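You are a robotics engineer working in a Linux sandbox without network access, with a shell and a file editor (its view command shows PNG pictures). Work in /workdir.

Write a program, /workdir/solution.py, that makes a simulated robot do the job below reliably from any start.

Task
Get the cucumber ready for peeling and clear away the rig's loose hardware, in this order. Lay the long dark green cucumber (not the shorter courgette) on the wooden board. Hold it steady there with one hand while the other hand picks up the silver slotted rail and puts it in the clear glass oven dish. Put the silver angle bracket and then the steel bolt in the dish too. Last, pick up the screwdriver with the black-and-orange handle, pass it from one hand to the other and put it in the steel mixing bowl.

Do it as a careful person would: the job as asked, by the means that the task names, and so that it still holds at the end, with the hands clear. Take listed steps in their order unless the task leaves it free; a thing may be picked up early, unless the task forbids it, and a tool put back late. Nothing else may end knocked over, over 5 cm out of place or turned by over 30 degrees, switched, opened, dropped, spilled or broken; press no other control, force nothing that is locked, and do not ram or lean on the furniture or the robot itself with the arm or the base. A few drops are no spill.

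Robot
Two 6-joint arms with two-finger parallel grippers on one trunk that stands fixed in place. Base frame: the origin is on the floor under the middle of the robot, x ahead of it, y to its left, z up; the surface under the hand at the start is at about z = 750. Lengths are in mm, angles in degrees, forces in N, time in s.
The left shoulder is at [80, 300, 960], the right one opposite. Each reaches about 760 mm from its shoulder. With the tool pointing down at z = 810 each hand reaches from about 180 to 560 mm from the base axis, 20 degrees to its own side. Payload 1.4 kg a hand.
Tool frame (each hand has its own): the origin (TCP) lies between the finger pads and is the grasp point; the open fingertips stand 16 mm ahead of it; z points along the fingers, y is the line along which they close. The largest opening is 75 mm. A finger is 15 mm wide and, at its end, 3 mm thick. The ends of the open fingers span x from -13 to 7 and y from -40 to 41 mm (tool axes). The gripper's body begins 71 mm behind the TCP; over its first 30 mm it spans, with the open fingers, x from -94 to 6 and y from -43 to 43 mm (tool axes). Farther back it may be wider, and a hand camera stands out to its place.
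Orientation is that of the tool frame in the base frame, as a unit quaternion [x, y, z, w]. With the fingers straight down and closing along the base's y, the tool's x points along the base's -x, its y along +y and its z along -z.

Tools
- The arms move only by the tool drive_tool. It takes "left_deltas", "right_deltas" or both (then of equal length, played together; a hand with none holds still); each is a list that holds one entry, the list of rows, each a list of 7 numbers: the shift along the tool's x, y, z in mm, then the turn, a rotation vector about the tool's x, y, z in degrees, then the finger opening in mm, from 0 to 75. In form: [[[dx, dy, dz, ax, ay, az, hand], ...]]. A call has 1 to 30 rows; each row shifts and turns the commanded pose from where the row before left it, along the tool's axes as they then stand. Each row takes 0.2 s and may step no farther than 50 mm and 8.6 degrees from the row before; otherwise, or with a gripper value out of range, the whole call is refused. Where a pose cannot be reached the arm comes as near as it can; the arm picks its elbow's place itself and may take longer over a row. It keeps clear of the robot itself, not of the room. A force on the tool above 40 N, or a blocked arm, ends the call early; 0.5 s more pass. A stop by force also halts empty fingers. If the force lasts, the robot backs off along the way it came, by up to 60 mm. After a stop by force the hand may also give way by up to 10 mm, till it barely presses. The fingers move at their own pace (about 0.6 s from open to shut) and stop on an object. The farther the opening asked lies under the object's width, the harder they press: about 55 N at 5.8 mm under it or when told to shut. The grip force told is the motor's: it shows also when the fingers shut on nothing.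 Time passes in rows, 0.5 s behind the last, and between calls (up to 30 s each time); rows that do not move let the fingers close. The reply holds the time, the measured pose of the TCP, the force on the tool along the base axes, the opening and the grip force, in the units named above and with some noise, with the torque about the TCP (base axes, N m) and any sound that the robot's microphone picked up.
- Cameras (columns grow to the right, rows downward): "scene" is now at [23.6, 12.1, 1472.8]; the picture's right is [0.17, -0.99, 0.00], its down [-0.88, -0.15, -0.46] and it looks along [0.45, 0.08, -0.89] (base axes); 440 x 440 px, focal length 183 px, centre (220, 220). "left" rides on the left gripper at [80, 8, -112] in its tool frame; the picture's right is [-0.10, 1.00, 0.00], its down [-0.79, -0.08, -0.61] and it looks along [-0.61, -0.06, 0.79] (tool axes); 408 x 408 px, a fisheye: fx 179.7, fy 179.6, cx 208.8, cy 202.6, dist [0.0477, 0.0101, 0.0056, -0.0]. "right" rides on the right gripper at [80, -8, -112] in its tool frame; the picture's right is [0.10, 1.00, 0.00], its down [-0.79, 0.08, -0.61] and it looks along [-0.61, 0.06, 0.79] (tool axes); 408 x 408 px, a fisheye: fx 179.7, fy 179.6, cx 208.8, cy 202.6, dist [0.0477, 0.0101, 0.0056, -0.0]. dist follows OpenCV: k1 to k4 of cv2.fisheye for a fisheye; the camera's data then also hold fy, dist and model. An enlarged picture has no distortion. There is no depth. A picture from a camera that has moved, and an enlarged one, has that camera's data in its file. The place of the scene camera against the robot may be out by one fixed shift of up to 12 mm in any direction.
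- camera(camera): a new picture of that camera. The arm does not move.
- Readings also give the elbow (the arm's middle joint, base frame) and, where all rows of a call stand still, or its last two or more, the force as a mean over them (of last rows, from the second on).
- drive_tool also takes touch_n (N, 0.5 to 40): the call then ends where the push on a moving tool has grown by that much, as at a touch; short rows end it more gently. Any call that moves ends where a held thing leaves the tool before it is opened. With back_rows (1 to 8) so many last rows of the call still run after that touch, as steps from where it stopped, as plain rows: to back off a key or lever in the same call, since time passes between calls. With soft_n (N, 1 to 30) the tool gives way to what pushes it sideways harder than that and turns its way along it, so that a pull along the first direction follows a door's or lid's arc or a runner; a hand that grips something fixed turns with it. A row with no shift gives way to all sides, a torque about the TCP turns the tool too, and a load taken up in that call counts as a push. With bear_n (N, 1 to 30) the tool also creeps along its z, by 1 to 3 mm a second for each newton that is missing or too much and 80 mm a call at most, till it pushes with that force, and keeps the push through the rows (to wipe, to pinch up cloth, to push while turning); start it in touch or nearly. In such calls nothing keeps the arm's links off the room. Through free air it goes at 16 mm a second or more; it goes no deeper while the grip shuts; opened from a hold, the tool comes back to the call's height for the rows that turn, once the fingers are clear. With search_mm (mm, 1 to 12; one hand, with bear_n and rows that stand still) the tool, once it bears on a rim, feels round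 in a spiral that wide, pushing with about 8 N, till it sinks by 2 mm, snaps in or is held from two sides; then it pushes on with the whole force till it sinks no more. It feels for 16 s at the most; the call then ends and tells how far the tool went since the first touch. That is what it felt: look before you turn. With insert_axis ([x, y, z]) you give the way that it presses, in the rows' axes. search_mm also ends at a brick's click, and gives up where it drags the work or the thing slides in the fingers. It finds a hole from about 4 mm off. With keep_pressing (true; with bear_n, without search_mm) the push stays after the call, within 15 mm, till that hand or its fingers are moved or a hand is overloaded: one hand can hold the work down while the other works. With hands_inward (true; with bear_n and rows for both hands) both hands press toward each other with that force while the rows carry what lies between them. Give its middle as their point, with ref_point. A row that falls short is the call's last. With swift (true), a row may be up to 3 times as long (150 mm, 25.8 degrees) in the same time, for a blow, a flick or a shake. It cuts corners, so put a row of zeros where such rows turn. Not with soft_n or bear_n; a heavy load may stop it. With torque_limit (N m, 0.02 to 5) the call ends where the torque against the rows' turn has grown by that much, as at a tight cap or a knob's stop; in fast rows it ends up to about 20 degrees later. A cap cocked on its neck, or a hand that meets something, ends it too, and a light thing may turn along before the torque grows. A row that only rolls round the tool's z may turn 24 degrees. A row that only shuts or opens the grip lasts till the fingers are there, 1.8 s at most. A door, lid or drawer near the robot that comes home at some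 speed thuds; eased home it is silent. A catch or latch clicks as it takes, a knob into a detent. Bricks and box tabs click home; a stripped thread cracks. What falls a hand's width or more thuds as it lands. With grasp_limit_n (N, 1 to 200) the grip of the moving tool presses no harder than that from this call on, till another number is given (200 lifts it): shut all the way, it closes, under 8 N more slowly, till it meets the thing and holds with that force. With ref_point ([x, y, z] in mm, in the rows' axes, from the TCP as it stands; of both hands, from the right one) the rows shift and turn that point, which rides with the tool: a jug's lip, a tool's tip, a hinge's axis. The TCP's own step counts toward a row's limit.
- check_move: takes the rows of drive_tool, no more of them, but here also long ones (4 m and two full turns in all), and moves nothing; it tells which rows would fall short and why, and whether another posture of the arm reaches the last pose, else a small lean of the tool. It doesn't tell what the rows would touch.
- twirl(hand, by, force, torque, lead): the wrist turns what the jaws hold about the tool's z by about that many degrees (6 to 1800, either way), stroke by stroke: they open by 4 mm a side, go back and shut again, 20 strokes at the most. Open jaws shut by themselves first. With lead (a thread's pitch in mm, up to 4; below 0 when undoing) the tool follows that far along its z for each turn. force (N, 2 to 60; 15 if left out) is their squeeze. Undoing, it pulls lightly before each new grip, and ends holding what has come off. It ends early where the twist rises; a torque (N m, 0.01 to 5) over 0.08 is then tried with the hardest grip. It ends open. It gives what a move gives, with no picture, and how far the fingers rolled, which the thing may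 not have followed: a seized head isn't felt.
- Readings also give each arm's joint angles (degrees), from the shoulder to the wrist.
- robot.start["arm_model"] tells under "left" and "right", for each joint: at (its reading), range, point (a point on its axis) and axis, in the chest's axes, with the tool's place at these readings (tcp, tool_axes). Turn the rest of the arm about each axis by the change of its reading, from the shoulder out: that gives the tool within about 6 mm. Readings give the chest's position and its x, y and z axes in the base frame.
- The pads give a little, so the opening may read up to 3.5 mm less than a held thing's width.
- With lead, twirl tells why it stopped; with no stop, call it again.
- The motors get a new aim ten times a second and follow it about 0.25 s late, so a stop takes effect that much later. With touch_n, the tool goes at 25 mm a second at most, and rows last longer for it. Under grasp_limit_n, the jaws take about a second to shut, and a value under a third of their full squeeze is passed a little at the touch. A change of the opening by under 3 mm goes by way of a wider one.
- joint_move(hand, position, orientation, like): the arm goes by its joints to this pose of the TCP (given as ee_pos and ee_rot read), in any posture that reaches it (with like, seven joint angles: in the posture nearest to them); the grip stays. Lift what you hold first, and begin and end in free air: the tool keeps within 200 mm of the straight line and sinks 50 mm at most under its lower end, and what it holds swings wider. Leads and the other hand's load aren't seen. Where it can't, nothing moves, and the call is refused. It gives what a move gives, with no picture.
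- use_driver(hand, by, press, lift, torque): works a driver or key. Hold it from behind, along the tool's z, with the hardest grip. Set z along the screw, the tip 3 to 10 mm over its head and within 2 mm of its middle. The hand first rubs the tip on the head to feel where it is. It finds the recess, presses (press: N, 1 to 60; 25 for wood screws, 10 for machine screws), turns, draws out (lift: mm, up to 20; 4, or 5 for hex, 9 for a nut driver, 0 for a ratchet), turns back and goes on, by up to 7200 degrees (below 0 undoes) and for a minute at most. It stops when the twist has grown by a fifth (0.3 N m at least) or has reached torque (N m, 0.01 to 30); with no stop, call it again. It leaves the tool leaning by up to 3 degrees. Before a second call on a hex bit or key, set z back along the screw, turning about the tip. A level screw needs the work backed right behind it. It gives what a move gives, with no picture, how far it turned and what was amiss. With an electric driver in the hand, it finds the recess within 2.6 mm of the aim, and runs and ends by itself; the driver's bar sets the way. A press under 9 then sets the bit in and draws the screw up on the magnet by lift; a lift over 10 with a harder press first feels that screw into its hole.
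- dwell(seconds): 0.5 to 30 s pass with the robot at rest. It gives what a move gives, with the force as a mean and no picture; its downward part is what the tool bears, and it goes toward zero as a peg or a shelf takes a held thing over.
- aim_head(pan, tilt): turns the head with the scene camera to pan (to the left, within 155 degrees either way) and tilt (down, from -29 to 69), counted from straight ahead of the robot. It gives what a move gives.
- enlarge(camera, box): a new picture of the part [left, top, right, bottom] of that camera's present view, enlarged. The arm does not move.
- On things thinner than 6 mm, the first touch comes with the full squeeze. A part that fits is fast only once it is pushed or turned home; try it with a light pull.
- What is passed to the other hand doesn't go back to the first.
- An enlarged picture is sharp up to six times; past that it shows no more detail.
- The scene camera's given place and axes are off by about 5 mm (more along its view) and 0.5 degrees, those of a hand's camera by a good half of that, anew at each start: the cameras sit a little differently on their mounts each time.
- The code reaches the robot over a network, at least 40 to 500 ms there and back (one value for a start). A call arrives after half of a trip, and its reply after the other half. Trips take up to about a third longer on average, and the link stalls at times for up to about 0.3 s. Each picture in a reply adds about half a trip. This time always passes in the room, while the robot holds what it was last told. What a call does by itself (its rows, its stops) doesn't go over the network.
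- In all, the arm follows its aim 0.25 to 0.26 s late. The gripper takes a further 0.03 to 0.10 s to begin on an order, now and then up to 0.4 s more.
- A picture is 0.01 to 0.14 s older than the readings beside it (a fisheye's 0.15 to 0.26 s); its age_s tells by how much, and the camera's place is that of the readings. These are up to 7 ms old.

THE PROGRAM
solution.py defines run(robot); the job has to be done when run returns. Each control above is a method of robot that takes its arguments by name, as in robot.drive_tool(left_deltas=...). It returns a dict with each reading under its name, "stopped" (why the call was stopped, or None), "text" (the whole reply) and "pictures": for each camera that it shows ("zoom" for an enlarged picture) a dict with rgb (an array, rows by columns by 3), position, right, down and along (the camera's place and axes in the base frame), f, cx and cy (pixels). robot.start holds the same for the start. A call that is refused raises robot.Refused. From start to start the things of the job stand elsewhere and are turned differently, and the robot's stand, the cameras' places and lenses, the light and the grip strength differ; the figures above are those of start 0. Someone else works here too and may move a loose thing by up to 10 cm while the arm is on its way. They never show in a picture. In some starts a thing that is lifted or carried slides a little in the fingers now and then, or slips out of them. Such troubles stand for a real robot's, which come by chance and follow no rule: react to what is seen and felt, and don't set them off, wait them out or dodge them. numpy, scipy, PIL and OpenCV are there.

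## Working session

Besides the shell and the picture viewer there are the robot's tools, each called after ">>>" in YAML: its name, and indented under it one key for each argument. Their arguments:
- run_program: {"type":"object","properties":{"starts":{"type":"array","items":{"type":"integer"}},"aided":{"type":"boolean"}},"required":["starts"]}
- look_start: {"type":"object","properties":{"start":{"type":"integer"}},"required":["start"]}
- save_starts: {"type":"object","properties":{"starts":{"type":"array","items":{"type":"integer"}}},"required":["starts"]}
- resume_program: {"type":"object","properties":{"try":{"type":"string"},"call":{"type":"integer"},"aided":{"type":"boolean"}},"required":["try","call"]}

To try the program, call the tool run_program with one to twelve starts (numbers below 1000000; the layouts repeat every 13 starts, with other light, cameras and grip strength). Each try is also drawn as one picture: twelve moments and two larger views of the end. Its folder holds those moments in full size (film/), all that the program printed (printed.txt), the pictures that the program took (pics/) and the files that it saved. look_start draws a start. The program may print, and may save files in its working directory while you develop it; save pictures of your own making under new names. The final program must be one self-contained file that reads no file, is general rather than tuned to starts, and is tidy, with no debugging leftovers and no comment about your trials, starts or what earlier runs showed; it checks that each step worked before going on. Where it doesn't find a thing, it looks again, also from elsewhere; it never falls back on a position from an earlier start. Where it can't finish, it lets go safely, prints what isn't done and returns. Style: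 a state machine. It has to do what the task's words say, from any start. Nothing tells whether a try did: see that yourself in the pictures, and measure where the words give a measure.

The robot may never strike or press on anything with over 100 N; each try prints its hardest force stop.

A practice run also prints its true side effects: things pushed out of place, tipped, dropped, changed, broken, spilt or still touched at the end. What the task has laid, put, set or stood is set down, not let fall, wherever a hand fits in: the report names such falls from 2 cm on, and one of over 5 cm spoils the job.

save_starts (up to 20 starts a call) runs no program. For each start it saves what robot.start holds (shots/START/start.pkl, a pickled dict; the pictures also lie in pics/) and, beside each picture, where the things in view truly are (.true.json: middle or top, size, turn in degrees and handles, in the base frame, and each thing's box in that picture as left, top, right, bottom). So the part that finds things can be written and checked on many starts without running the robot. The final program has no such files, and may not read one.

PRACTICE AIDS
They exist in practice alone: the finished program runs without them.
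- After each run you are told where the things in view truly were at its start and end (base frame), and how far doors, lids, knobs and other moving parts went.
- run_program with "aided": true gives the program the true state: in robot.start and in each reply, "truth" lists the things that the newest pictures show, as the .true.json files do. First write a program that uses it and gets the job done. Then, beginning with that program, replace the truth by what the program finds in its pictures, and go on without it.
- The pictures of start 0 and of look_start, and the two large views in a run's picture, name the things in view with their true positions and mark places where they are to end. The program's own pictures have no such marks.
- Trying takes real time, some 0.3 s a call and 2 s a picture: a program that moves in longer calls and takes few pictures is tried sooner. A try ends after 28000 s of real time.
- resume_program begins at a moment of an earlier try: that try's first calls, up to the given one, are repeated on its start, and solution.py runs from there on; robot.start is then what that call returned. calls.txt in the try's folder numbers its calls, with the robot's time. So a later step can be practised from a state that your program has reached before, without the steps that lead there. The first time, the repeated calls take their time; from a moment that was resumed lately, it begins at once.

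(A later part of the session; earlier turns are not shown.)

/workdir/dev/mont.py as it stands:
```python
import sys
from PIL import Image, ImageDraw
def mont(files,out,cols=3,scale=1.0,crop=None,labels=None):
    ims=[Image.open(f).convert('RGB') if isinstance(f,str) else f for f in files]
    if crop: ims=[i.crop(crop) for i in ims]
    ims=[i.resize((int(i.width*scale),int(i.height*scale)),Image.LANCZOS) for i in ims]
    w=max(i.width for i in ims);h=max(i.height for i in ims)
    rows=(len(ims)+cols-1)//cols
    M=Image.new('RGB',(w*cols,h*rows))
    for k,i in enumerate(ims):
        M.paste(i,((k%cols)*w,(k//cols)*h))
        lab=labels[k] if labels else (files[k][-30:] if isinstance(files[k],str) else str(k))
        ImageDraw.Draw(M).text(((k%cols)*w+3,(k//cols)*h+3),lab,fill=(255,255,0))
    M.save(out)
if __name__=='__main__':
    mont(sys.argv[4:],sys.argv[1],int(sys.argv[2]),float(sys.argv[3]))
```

```bash
cd /workdir; cat > solution.py <<'E'
import time, numpy as np
def run(robot):
    def show(tag,r):
        print('==',tag,time.time()-t0, list(r.keys()), {k:v['rgb'].shape for k,v in r.get('pictures',{}).items()})
        print(r['text'])
    t0=time.time()
    print([m for m in dir(robot) if not m.startswith('_')])
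    show('aim',robot.aim_head(pan=0,tilt=55))
    r=robot.camera(camera='scene'); show('cam',r)
    r=robot.enlarge(camera='scene',box=[240,140,380,280]); show('enl',r)
    print({k:v for k,v in r['pictures']['zoom'].items() if k!='rgb'})
    r=robot.enlarge(camera='scene',box=[250,200,325,275]); show('enl',r)
    r=robot.enlarge(camera='right',box=[130,70,330,270]); show('enl',r)
    print({k:v for k,v in r['pictures']['zoom'].items() if k!='rgb'})
    r=robot.drive_tool(right_deltas=[[[0,0,-20,0,0,0,75]]*3]); show('drive',r)
    r=robot.check_move(right_deltas=[[[-300,0,0,0,0,0,75]]]); show('check',r)
    r=robot.drive_tool(right_deltas=[[[0,0,0,0,0,0,0]]*3]); show('drive',r)
    r=robot.camera(camera='right'); show('cam',r)
    r=robot.dwell(seconds=0.5); show('dwell',r)
E
```

```text
(no output)
```

>>> run_program:
  starts: [0]

```text
start 0: the program ran to its end; ended at 8 s after 10 calls; force stops 0; side effects: none; picture: runs/002_start0/film.png
truly, at the start (base frame, mm): cucumber middle [330.0, 365.0, 774.0], turned 39.0 degrees; board top [470.0, 20.0, 772.0], turned 180.0 degrees; slotted rail middle [481.0, -222.0, 760.0], turned 90.0 degrees; oven dish middle [680.0, -266.0, 780.0], turned 96.0 degrees; angle bracket middle [480.0, -253.0, 770.0], turned 90.0 degrees; bolt middle [341.0, -147.0, 759.0], turned -145.0 degrees; cross screwdriver middle [450.0, -330.0, 765.0], turned -180.0 degrees; steel mixing bowl middle [710.0, 200.0, 800.0], turned 90.0 degrees; bottle gourd middle [382.0, -502.0, 794.0], turned 151.0 degrees; wooden board middle [470.0, 20.0, 761.0], turned 180.0 degrees; sizing gauge middle [350.0, 630.0, 868.0], turned 90.0 degrees; gauge plunger middle [350.0, 630.0, 1057.0], slid to -0.0 (shut 0.0, open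 123.0); produce tray middle [740.0, 435.0, 759.0], turned -179.0 degrees; courgette middle [750.0, 395.0, 776.0], turned 178.0 degrees; aubergine middle [740.0, 475.0, 794.0], turned -177.0 degrees
truly, at the end (base frame, mm): cucumber middle [330.0, 365.0, 774.0], turned 39.0 degrees; board top [470.0, 20.0, 772.0], turned 180.0 degrees; slotted rail middle [481.0, -222.0, 760.0], turned 90.0 degrees; oven dish middle [680.0, -266.0, 780.0], turned 96.0 degrees; angle bracket middle [480.0, -253.0, 770.0], turned 90.0 degrees; bolt middle [341.0, -147.0, 759.0], turned -145.0 degrees; cross screwdriver middle [450.0, -330.0, 765.0], turned -180.0 degrees; steel mixing bowl middle [710.0, 200.0, 800.0], turned 90.0 degrees; bottle gourd middle [382.0, -502.0, 794.0], turned 151.0 degrees; wooden board middle [470.0, 20.0, 761.0], turned 180.0 degrees; sizing gauge middle [350.0, 630.0, 868.0], turned 90.0 degrees; gauge plunger middle [350.0, 630.0, 1057.0], slid to -0.0 (shut 0.0, open 123.0); produce tray middle [740.0, 435.0, 759.0], turned -179.0 degrees; courgette middle [750.0, 395.0, 776.0], turned 178.0 degrees; aubergine middle [740.0, 475.0, 794.0], turned -177.0 degrees
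truly, parts that move: gauge plunger slides from 0 (shut) to 123 (open) mm: -0 at the start, -0 to -0 on the way, -0 at the end
', 'left_mean force', 'left_torque', 'left_width', 'left_grasp_force', 'left_joint angles', 'left_elbow', 'right_ee_pos', 'right_ee_rot', 'right_force', 'right_mean force', 'right_torque', 'right_width', 'right_grasp_force', 'right_joint angles', 'right_elbow', "right joints allow a turn about the tool's z of", 'chest position', 'chest axes', 'head pan, tilt', 'pictures'] {}
clock: 6.2
left_ee_pos: [397.0, 299.3, 885.2]
left_ee_rot: [0.006, 1.0, 0.004, 0.0]
left_force: [0.3, -0.5, -0.2]
left_mean force: [-0.12, -0.09, -0.01]
left_torque: [0.01, 0.01, 0.0]
left_width: 74.9
left_grasp_force: 0.2
left_joint angles: [0.4, 26.7, 0.0, 93.2, 60.1, 90.5, -0.2]
left_elbow: [199.0, 299.0, 1195.9]
right_ee_pos: [398.0, -299.9, 937.9]
right_ee_rot: [-0.005, 1.0, -0.004, -0.007]
right_force: [0.6, 1.0, -1.8]
right_mean force: [1.06, 0.54, -1.39]
right_torque: [-0.02, 0.01, 0.0]
right_width: 0.0
right_grasp_force: 38.1
right_joint angles: [0.2, 25.5, 0.0, 83.0, 72.3, 90.4, -0.3]
right_elbow: [194.0, -299.0, 1198.2]
right joints allow a turn about the tool's z of: [120.0, -120.0]
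chest position: [-0.0, -0.0, 960.0]
chest axes: [[1.0, 0.0, 0.0], [0.0, 1.0, 0.0], [0.0, 0.0, 1.0]]
head pan, tilt: [0.1, 55.1]
== cam 5.665066719055176 ['stopped', 'text', 'taken', 'pictures'] {'right': (408, 408, 3)}
taken
== dwell 6.308090686798096 ['stopped', 'text', 'clock', 'left_ee_pos', 'left_ee_rot', 'left_force', 'left_mean force', 'left_torque', 'left_width', 'left_grasp_force', 'left_joint angles', 'left_elbow', 'right_ee_pos', 'right_ee_rot', 'right_force', 'right_mean force', 'right_torque', 'right_width', 'right_grasp_force', 'right_joint angles', 'right_elbow', 'chest position', 'chest axes', 'head pan, tilt', 'pictures'] {}
clock: 7.8
left_ee_pos: [397.0, 299.3, 885.2]
left_ee_rot: [0.006, 1.0, 0.004, 0.0]
left_force: [-0.7, 0.0, -0.3]
left_mean force: [0.07, -0.34, -0.34]
left_torque: [0.01, 0.03, -0.02]
left_width: 74.9
left_grasp_force: 0.0
left_joint angles: [0.4, 26.7, 0.0, 93.2, 60.1, 90.5, -0.2]
left_elbow: [199.0, 299.0, 1195.9]
right_ee_pos: [398.0, -299.9, 937.9]
right_ee_rot: [-0.005, 1.0, -0.004, -0.006]
right_force: [0.2, 0.5, -1.4]
right_mean force: [0.88, 0.66, -1.53]
right_torque: [0.01, -0.02, 0.01]
right_width: 0.0
right_grasp_force: 37.0
right_joint angles: [0.2, 25.5, 0.0, 82.9, 72.3, 90.4, -0.3]
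right_elbow: [194.0, -299.0, 1198.2]
chest position: [-0.0, -0.0, 960.0]
chest axes: [[1.0, 0.0, 0.0], [0.0, 1.0, 0.0], [0.0, 0.0, 1.0]]
head pan, tilt: [0.1, 55.1]
```

```bash
cd /workdir; ls -R runs/002_start0 | head -60; cat runs/002_start0/calls.txt; grep -v -E '^(left_|chest|head)' runs/002_start0/printed.txt | cut -c1-400 | head -90
```

```text
runs/002_start0:
calls.txt
film
film.png
pics
printed.txt
solution.py

runs/002_start0/film:
00_0s.png
01_0s.png
02_2s.png
03_2s.png
04_2s.png
05_2s.png
06_8s.png
07_8s.png
08_8s.png
09_8s.png
10_8s.png
11_8s.png

runs/002_start0/pics:
000_left.json
000_left.png
000_right.json
000_right.png
000_scene.json
000_scene.png
002_scene.json
002_scene.png
003_zoom.json
003_zoom.png
004_zoom.json
004_zoom.png
005_zoom.json
005_zoom.png
009_right.json
009_right.png
1 1.3 s aim_head
2 1.6 s camera
3 1.9 s enlarge
4 2.3 s enlarge
5 2.7 s enlarge
6 4.2 s drive_tool
7 4.4 s check_move
8 6.2 s drive_tool
9 6.4 s camera
10 7.8 s dwell
['Refused', 'start']
== aim 0.7682278156280518 ['stopped', 'text', 'clock', 'left_ee_pos', 'left_ee_rot', 'left_force', 'left_torque', 'left_width', 'left_grasp_force', 'left_joint angles', 'left_elbow', 'right_ee_pos', 'right_ee_rot', 'right_force', 'right_torque', 'right_width', 'right_grasp_force', 'right_joint angles', 'right_elbow', 'chest position', 'chest axes', 'head pan, tilt', 'pictures'] {}
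clock: 1.3
right_ee_pos: [397.4, -299.3, 884.3]
right_ee_rot: [-0.006, 1.0, -0.003, 0.001]
right_force: [-0.2, -0.3, -0.2]
right_torque: [-0.04, 0.01, 0.01]
right_width: 74.9
right_grasp_force: 0.0
right_joint angles: [0.3, 26.8, 0.0, 93.3, 59.8, 90.4, -0.3]
right_elbow: [199.2, -299.0, 1196.1]
== cam 1.4118590354919434 ['stopped', 'text', 'taken', 'pictures'] {'scene': (440, 440, 3)}
taken
== enl 1.974097490310669 ['stopped', 'text', '3.14 times; it has an f, cx and cy of its own', 'pictures'] {'zoom': (440, 440, 3)}
3.14 times; it has an f, cx and cy of its own
{'position': array([3.4800e+01, 1.0000e-01, 1.4827e+03]), 'right': array([ 0.0013, -1.    ,  0.    ]), 'down': array([-0.8205, -0.0011, -0.5716]), 'along': array([ 5.716e-01,  7.000e-04, -8.205e-01]), 'f': 576.2, 'cx': -62.9, 'cy': 251.4, 'age_s': 0.027}
== enl 2.5201163291931152 ['stopped', 'text', '5.87 times; it has an f, cx and cy of its own', 'pictures'] {'zoom': (440, 440, 3)}
5.87 times; it has an f, cx and cy of its own
== enl 3.13322114944458 ['stopped', 'text', '1.52 times; it has an f, cx and cy of its own', 'pictures'] {'zoom': (408, 408, 3)}
1.52 times; it has an f, cx and cy of its own
{'position': array([ 316.6, -308.3,  996.7]), 'right': array([-0.1095,  0.9939, -0.0069]), 'down': array([0.7844, 0.0907, 0.6136]), 'along': array([ 0.6106,  0.0618, -0.7895]), 'f': 273.2, 'cx': 151.3, 'cy': 282.5, 'age_s': 0.254}
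== drive 3.9070205688476562 ['stopped', 'text', 'clock', 'left_ee_pos', 'left_ee_rot', 'left_force', 'left_torque', 'left_width', 'left_grasp_force', 'left_joint angles', 'left_elbow', 'right_ee_pos', 'right_ee_rot', 'right_force', 'right_torque', 'right_width', 'right_grasp_force', 'right_joint angles', 'right_elbow', "right joints allow a turn about the tool's z of", 'chest position', 'chest axe
clock: 4.2
right_ee_pos: [397.5, -299.7, 937.5]
right_ee_rot: [-0.005, 1.0, -0.004, -0.008]
right_force: [-3.3, 0.1, -2.0]
right_torque: [0.01, -0.01, -0.01]
right_width: 74.9
right_grasp_force: 0.0
right_joint angles: [0.3, 25.5, 0.0, 83.0, 72.3, 90.4, -0.3]
right_elbow: [194.0, -299.0, 1198.2]
right joints allow a turn about the tool's z of: [120.0, -120.0]
== check 4.122284412384033 ['stopped', 'text', 'right hand would fall short', 'pictures'] {}
right hand would fall short: row 1 (row 1: joint 4 at its end (1 is at the shoulder); short by 216.0 mm and 0.0 degrees; no clear posture reaches the last pose from here)
== drive 4.9863121509552 ['stopped', 'text', 'clock', 'left_ee_pos', 'left_ee_rot', 'left_force', 'left_mean force', 'left_torque', 'left_width', 'left_grasp_force', 'left_joint angles', 'left_elbow', 'right_ee_pos', 'right_ee_rot', 'right_force', 'right_mean force', 'right_torque', 'right_width', 'right_grasp_force', 'right_joint angles', 'right_elbow', "right joints allow a turn about the tool's
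clock: 6.2
right_ee_pos: [398.0, -299.9, 937.9]
right_ee_rot: [-0.005, 1.0, -0.004, -0.007]
right_force: [0.6, 1.0, -1.8]
right_mean force: [1.06, 0.54, -1.39]
right_torque: [-0.02, 0.01, 0.0]
right_width: 0.0
right_grasp_force: 38.1
right_joint angles: [0.2, 25.5, 0.0, 83.0, 72.3, 90.4, -0.3]
right_elbow: [194.0, -299.0, 1198.2]
right joints allow a turn about the tool's z of: [120.0, -120.0]
== cam 5.665066719055176 ['stopped', 'text', 'taken', 'pictures'] {'right': (408, 408, 3)}
taken
== dwell 6.308090686798096 ['stopped', 'text', 'clock', 'left_ee_pos', 'left_ee_rot', 'left_force', 'left_mean force', 'left_torque', 'left_width', 'left_grasp_force', 'left_joint angles', 'left_elbow', 'right_ee_pos', 'right_ee_rot', 'right_force', 'right_mean force', 'right_torque', 'right_width', 'right_grasp_force', 'right_joint angles', 'right_elbow', 'chest position', 'chest axes', 'head pan
clock: 7.8
right_ee_pos: [398.0, -299.9, 937.9]
right_ee_rot: [-0.005, 1.0, -0.004, -0.006]
right_force: [0.2, 0.5, -1.4]
right_mean force: [0.88, 0.66, -1.53]
right_torque: [0.01, -0.02, 0.01]
right_width: 0.0
right_grasp_force: 37.0
right_joint angles: [0.2, 25.5, 0.0, 82.9, 72.3, 90.4, -0.3]
right_elbow: [194.0, -299.0, 1198.2]
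```

```bash
cd /workdir; python3 dev/mont.py view/a.png 2 1.6 runs/002_start0/pics/003_zoom.png runs/002_start0/pics/004_zoom.png runs/002_start0/pics/005_zoom.png runs/002_start0/pics/009_right.png
```

```text
(no output)
```

View /workdir/view/a.png

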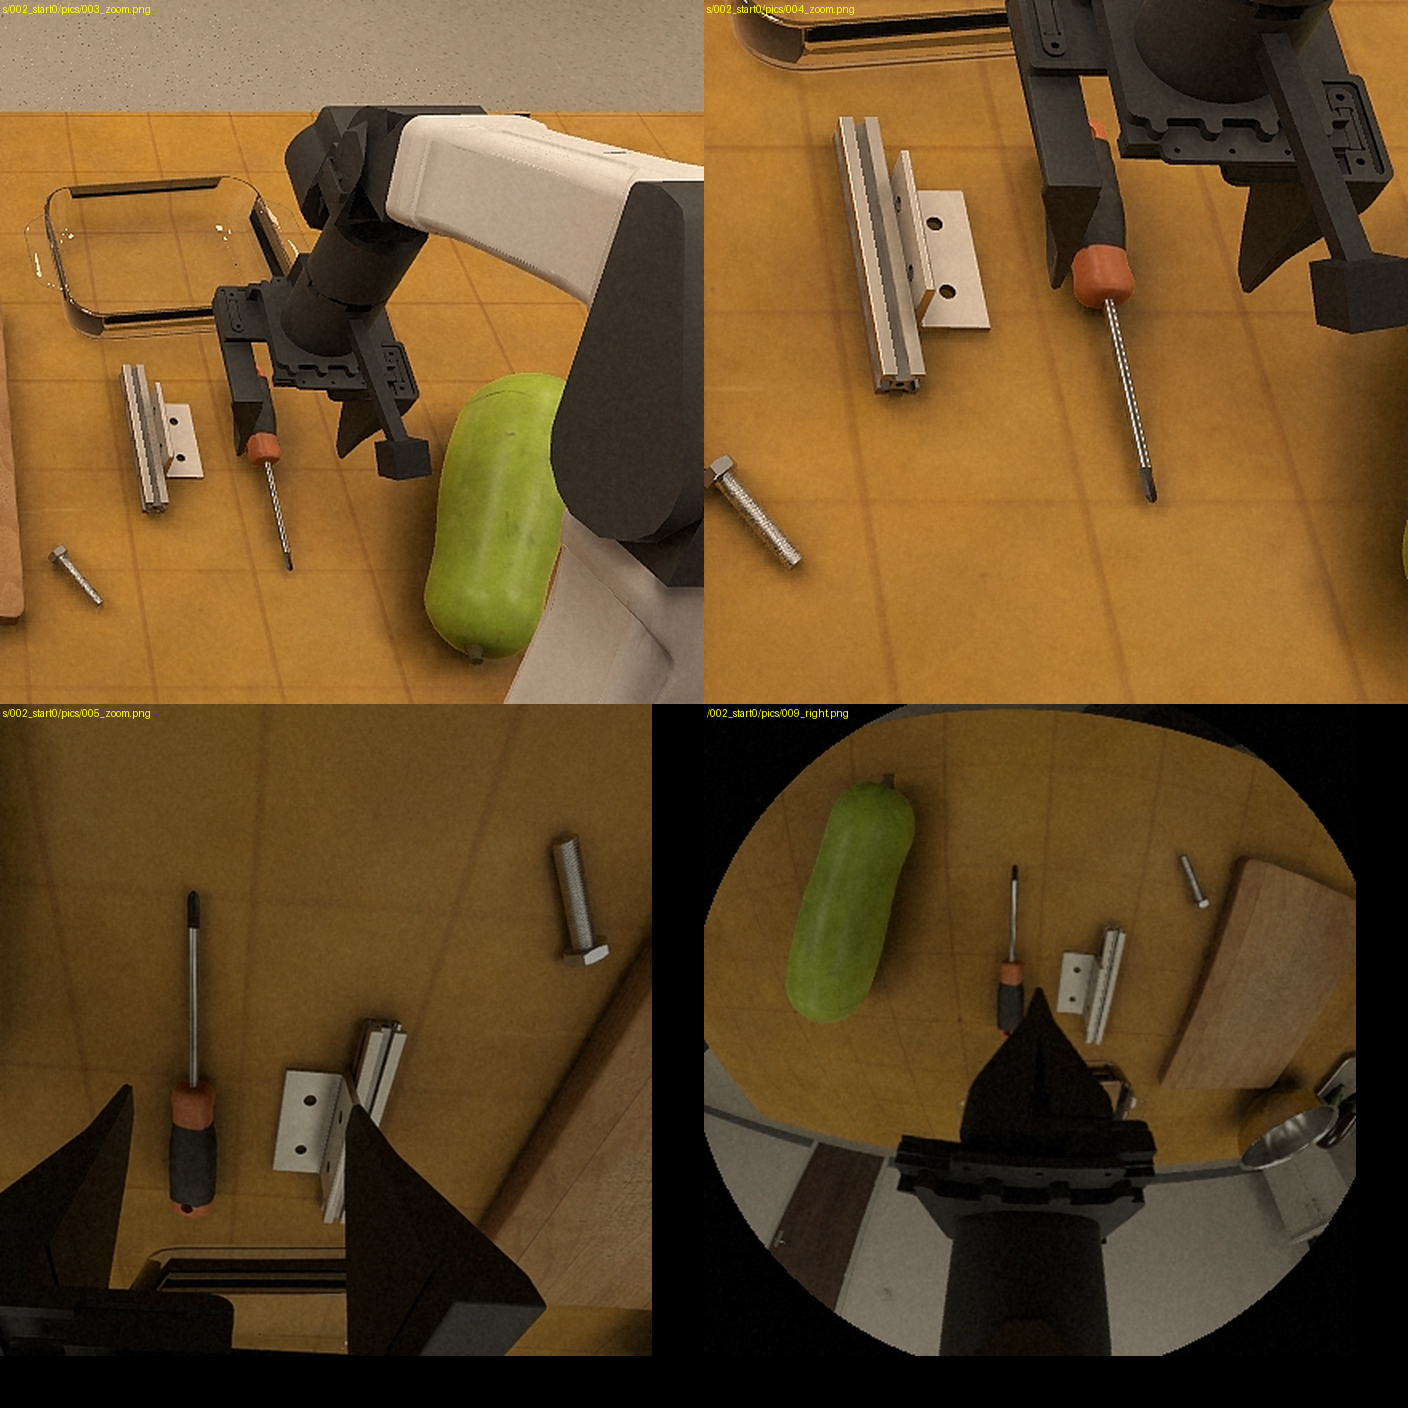

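View /workdir/runs/002_start0/film.png

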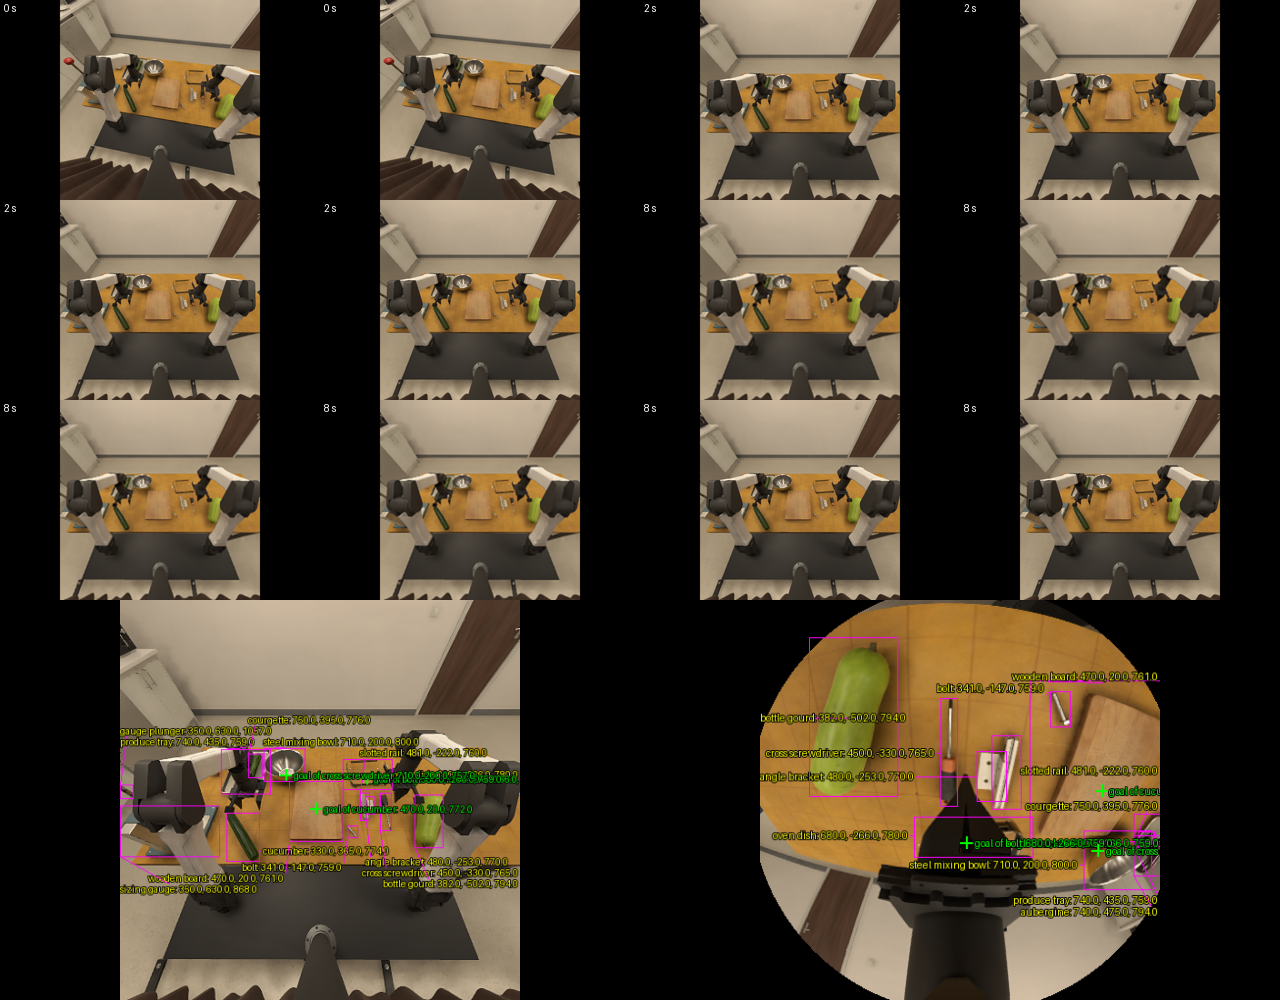

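```bash
cd /workdir
cat > dev/kin.py <<'E'
import numpy as np
from scipy.spatial.transform import Rotation as Rot
def rotv(v): return Rot.from_rotvec(v).as_matrix()
def logr(R): return Rot.from_matrix(R).as_rotvec()
class Kin:
    def __init__(s,m,chest=(0,0,960)):
        k=[0,1,3,4,5,6]
        s.q0=np.radians(np.array(m['at'])[k]); s.lim=np.radians(np.array(m['range'])[k])
        s.pt=np.array(m['point'])[k]+chest; s.ax=np.array(m['axis'])[k]; s.ax/=np.linalg.norm(s.ax,axis=1)[:,None]
        s.tcp=np.array(m['tcp'])+chest
        U,_,V=np.linalg.svd(np.array(m['tool_axes']).T); s.R0=U@V
    def fk(s,q,full=False):
        R=np.eye(3);t=np.zeros(3);P=[];A=[]
        for j in range(6):
            P.append(R@s.pt[j]+t);A.append(R@s.ax[j])
            Rj=rotv(s.ax[j]*(q[j]-s.q0[j]))
            t=t+R@(s.pt[j]-Rj@s.pt[j]);R=R@Rj
        p=R@s.tcp+t
        return (p,R@s.R0,np.array(P),np.array(A)) if full else (p,R@s.R0)
    def ik(s,p,R,q):
        q=np.array(q,float)
        for _ in range(60):
            pp,RR,P,A=s.fk(q,True)
            e=np.r_[p-pp,200*logr(R@RR.T)]
            if np.abs(e).max()<.05: break
            J=np.vstack([np.cross(A,pp-P).T,200*A.T])
            dq=np.linalg.solve(J.T@J+25*np.eye(6),J.T@e)
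            q=np.clip(q+dq*min(1,.4/np.abs(dq).max()),s.lim[:,0],s.lim[:,1])
        return q,np.abs(e).max()
DOWN=np.diag([-1.,1,-1])
def tool(yaw=0,tilt=0,az=0):
    a=np.radians(az)
    return rotv(np.radians(tilt)*np.array([np.sin(a),-np.cos(a),0]))@rotv([0,0,np.radians(yaw)])@DOWN
E
python3 - <<'E'
import sys,pickle; sys.path.insert(0,'dev')
from kin import *
d=pickle.load(open('shots/0/start.pkl','rb'))
np.set_printoptions(precision=0,suppress=True)
K=Kin(d['arm_model']['right']);L=Kin(d['arm_model']['left'])
print(K.fk(np.radians([0.3,25.5,83,72.3,90.4,-.3])))
print(tool(0,30,0).round(2))
for name,k,p in [('dish',K,[680,-266,770]),('dish',K,[706,-195,770]),('dish',K,[658,-120,770]),('bowl',L,[700,150,800]),('bowl',L,[650,170,830]),('rail far',K,[540,-172,765]),('bolt',K,[532,-105,765]),('board',L,[470,-30,795]),('board',L,[307,70,795]),('cuc',L,[263,300,775])]:
  for yaw in (0,45,90,-45,-90):
    az=np.degrees(np.arctan2(p[1]-k.pt[0][1],p[0]-60))
    for tilt in range(0,60,2):
        q,e=k.ik(np.array(p,float),tool(yaw,tilt,az),k.q0)
        if e<.5 and np.degrees(q[2])>15: print(name,p,'yaw',yaw,'tilt',tilt,np.degrees(q));break
for p in ([200,-330,950],[250,-450,950],[200,-400,900],[180,-300,900],[150,-450,920]):
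    q,e=K.ik(np.array(p,float),tool(0),K.q0);print(p,np.degrees(q),e,K.fk(q,True)[2][2:4])
E
```

```text
(array([ 398., -300.,  938.]), array([[-1., -0., -0.],
       [-0.,  1., -0.],
       [ 0., -0., -1.]]))
[[-1.  0.  0.]
 [ 0.  1.  0.]
 [-0.  0. -1.]]
dish [680, -266, 770] yaw 0 tilt 32 [ 3. 79. 28. 41. 90.  3.]
dish [680, -266, 770] yaw 45 tilt 30 [  6.  78.  30.  42.  91. -39.]
dish [680, -266, 770] yaw 90 tilt 22 [  8.  85.  17.  56.  92. -83.]
dish [680, -266, 770] yaw -45 tilt 30 [-0. 76. 34. 40. 88. 45.]
dish [680, -266, 770] yaw -90 tilt 22 [-1. 79. 29. 50. 88. 89.]
dish [706, -195, 770] yaw 0 tilt 40 [ 9. 82. 25. 33. 90.  9.]
dish [706, -195, 770] yaw 45 tilt 38 [ 12.  85.  19.  38.  92. -34.]
dish [706, -195, 770] yaw 90 tilt 32 [ 14.  84.  21.  42.  92. -77.]
dish [706, -195, 770] yaw -45 tilt 36 [ 6. 85. 20. 39. 88. 51.]
dish [706, -195, 770] yaw -90 tilt 30 [ 5. 80. 31. 39. 88. 95.]
dish [658, -120, 770] yaw 0 tilt 32 [15. 81. 24. 43. 89. 16.]
dish [658, -120, 770] yaw 45 tilt 32 [ 19.  79.  29.  40.  91. -26.]
dish [658, -120, 770] yaw 90 tilt 26 [ 21.  80.  26.  47.  92. -69.]
dish [658, -120, 770] yaw -45 tilt 28 [13. 80. 28. 45. 88. 58.]
dish [658, -120, 770] yaw -90 tilt 20 [ 12.  80.  27.  53.  89. 103.]
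bowl [700, 150, 800] yaw 0 tilt 42 [12. 76. 31. 31. 89. 12.]
bowl [700, 150, 800] yaw 45 tilt 38 [ 9. 77. 30. 35. 88. 55.]
bowl [700, 150, 800] yaw 90 tilt 30 [ 9. 78. 29. 44. 88. 99.]
bowl [700, 150, 800] yaw -45 tilt 40 [ 15.  80.  24.  36.  91. -30.]
bowl [700, 150, 800] yaw -90 tilt 34 [ 17.  81.  22.  43.  92. -73.]
bowl [650, 170, 830] yaw 0 tilt 30 [11. 71. 30. 49. 90. 12.]
bowl [650, 170, 830] yaw 45 tilt 26 [ 9. 71. 31. 52. 88. 54.]
bowl [650, 170, 830] yaw 90 tilt 18 [ 8. 72. 29. 61. 89. 98.]
bowl [650, 170, 830] yaw -45 tilt 28 [ 15.  74.  24.  54.  91. -30.]
bowl [650, 170, 830] yaw -90 tilt 22 [ 17.  74.  25.  59.  92. -73.]
rail far [540, -172, 765] yaw 0 tilt 2 [14. 79. 26. 73. 90. 14.]
rail far [540, -172, 765] yaw 45 tilt 2 [ 17.  75.  33.  70.  90. -28.]
rail far [540, -172, 765] yaw 90 tilt 0 [ 20.  67.  49.  63.  90. -70.]
rail far [540, -172, 765] yaw -45 tilt 0 [11. 72. 40. 68. 90. 56.]
rail far [540, -172, 765] yaw -90 tilt 0 [ 10.  60.  63.  57.  90. 100.]
bolt [532, -105, 765] yaw 0 tilt 6 [21. 75. 33. 66. 90. 21.]
bolt [532, -105, 765] yaw 45 tilt 6 [ 24.  75.  34.  66.  90. -21.]
bolt [532, -105, 765] yaw 90 tilt 0 [ 27.  77.  30.  73.  90. -63.]
bolt [532, -105, 765] yaw -45 tilt 0 [18. 77. 30. 73. 90. 63.]
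bolt [532, -105, 765] yaw -90 tilt 0 [ 18.  63.  58.  59.  90. 108.]
board [470, -30, 795] yaw 0 tilt 8 [36. 75. 26. 71. 90. 36.]
board [470, -30, 795] yaw 45 tilt 2 [34. 73. 32. 74. 90. 79.]
board [470, -30, 795] yaw -45 tilt 10 [39. 76. 25. 69. 90. -6.]
board [470, -30, 795] yaw -90 tilt 6 [ 42.  78.  21.  75.  90. -48.]
board [307, 70, 795] yaw 0 tilt 0 [ 38.  33. 106.  41.  90.  38.]
board [307, 70, 795] yaw 45 tilt 0 [ 36.  28. 114.  38.  90.  81.]
board [307, 70, 795] yaw -45 tilt 0 [ 43.  35. 102.  42.  90.  -2.]
board [307, 70, 795] yaw -90 tilt 0 [ 48.  33. 106.  41.  90. -42.]
cuc [263, 300, 775] yaw 0 tilt 0 [  0.  16. 140.  24.  90.   0.]
cuc [263, 300, 775] yaw 45 tilt 0 [ -8.  14. 143.  23.  90.  37.]
cuc [263, 300, 775] yaw 90 tilt 0 [-12.   9. 149.  22.  90.  78.]
cuc [263, 300, 775] yaw -45 tilt 0 [  8.  14. 143.  23.  90. -37.]
cuc [263, 300, 775] yaw -90 tilt 0 [ 12.   9. 149.  22.  90. -78.]
[200, -330, 950] [ -9. -19. 127.  72.  90.  -9.] 0.008878279941086475 [[  -4. -289. 1210.]
 [ 244. -330. 1190.]]
[250, -450, 950] [-33.   2. 110.  69.  90. -33.] 0.001080573369307558 [[  84. -315. 1224.]
 [ 294. -450. 1190.]]
[200, -400, 900] [-29. -11. 133.  58.  90. -29.] 0.025374447512149345 [[  33. -286. 1219.]
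 [ 244. -400. 1140.]]
[180, -300, 900] [ -0. -22. 141.  62.  90.  -0.] 0.027045146082372185 [[ -20. -300. 1204.]
 [ 224. -300. 1140.]]
[150, -450, 920] [-48. -14. 131.  64.  90. -48.] 0.00168295620485992 [[  30. -266. 1216.]
 [ 194. -450. 1160.]]
```

```bash
cd /workdir; cat > dev/base.py <<'E'
import pickle,time
class Arm:
    def __init__(s,robot,name):
        s.r=robot;s.n=name;st=robot.start
        s.k=Kin(st['arm_model'][name]);s.read(st);s.cp=s.p.copy();s.cR=s.R.copy();s.w=75
    def read(s,r):
        s.p=np.array(r[s.n+'_ee_pos']);s.R=Rot.from_quat(r[s.n+'_ee_rot']).as_matrix();s.last=r
        s.q=np.radians(np.array(r[s.n+'_joint angles'])[[0,1,3,4,5,6]])
    def rows(s,p,R,step=35,turn=7):
        v=logr(s.cR.T@R);d=np.array(p)-s.cp
        n=int(max(1,np.ceil(np.linalg.norm(d)/step),np.ceil(np.degrees(np.linalg.norm(v))/turn)))
        rows=[];Rc=s.cR
        for i in range(n):
            rows.append([*map(float,Rc.T@d/n),*map(float,np.degrees(v/n)),s.w]);Rc=Rc@rotv(v/n)
        s.cp=np.array(p,float);s.cR=R
        return rows
    def go(s,p,R,step=35,still=1,**kw):
        rows=s.rows(p,R,step)+[[0,0,0,0,0,0,s.w]]*still
        for i in range(0,len(rows),30):
            r=s.r.drive_tool(**{s.n+'_deltas':[rows[i:i+30]]},**kw)
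        s.read(r)
        print(s.n,'cmd',np.round(s.cp,1),'err',np.round(s.p-s.cp,1),np.degrees(logr(s.R@s.cR.T)).round(1),'F',r[s.n+'_force'],r['stopped'],'t',r['clock'])
        return r
def project(c,P):
    d=np.array(P,float)-c['position'];z=d@c['along']
    return np.stack([c['cx']+c['f']*(d@c['right'])/z,c['cy']+c['f']*(d@c['down'])/z],-1)
E
cat > dev/x1.py <<'E'
def run(robot):
    L=Arm(robot,'left');R=Arm(robot,'right');D={'start':robot.start,'tiles':[],'hand':[]}
    R.go([230,-450,950],tool(0));L.go([190,330,950],tool(0))
    robot.aim_head(pan=0,tilt=60)
    c=robot.camera(camera='scene')['pictures']['scene'];D['scene']=c
    for x in (330,640):
        for y in (-400,-130,140,410):
            u,v=project(c,[x,y,750]);h=c['f']*190/np.dot(np.array([x,y,750])-c['position'],c['along'])
            D['tiles'].append(robot.enlarge(camera='scene',box=[int(u-h),int(v-h),int(u-h)+int(2*h),int(v-h)+int(2*h)])['pictures']['zoom'])
    def shot(A,p,Rm):
        r=A.go(p,Rm);c=robot.camera(camera=A.n)['pictures'][A.n]
        D['hand'].append(dict(n=A.n,cam=c,r={k:v for k,v in r.items() if k!='pictures'},cp=A.cp,cR=A.cR))
    for p,Rm in [([400,-300,900],tool(0)),([420,-220,900],tool(0)),([420,-220,840],tool(0)),([420,-220,900],tool(0)),([420,-220,840],tool(0)),([420,-220,840],tool(45)),([420,-220,840],tool(90)),([420,-220,840],tool(0)),([420,-220,840],tool(-60)),([300,-170,830],tool(0)),([520,-170,850],tool(0,10)),([660,-250,900],tool(0,40)),([660,-250,900],tool(90,35)),([400,-300,900],tool(0)),([400,-40,950],tool(0,60,90)),([400,-300,900],tool(0))]:
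        shot(R,p,Rm)
    for p,Rm in [([350,330,900],tool(0)),([350,330,850],tool(40)),([300,300,850],tool(90)),([300,300,850],tool(-80)),([450,30,870],tool(0,10,-35)),([450,200,930],tool(0,10)),([640,200,930],tool(0,40)),([400,300,900],tool(0)),([400,40,950],tool(0,60,-90)),([400,300,900],tool(0))]:
        shot(L,p,Rm)
    pickle.dump(D,open('data.pkl','wb'))
E
cat dev/kin.py dev/base.py dev/x1.py > solution.py
```

```text
(no output)
```

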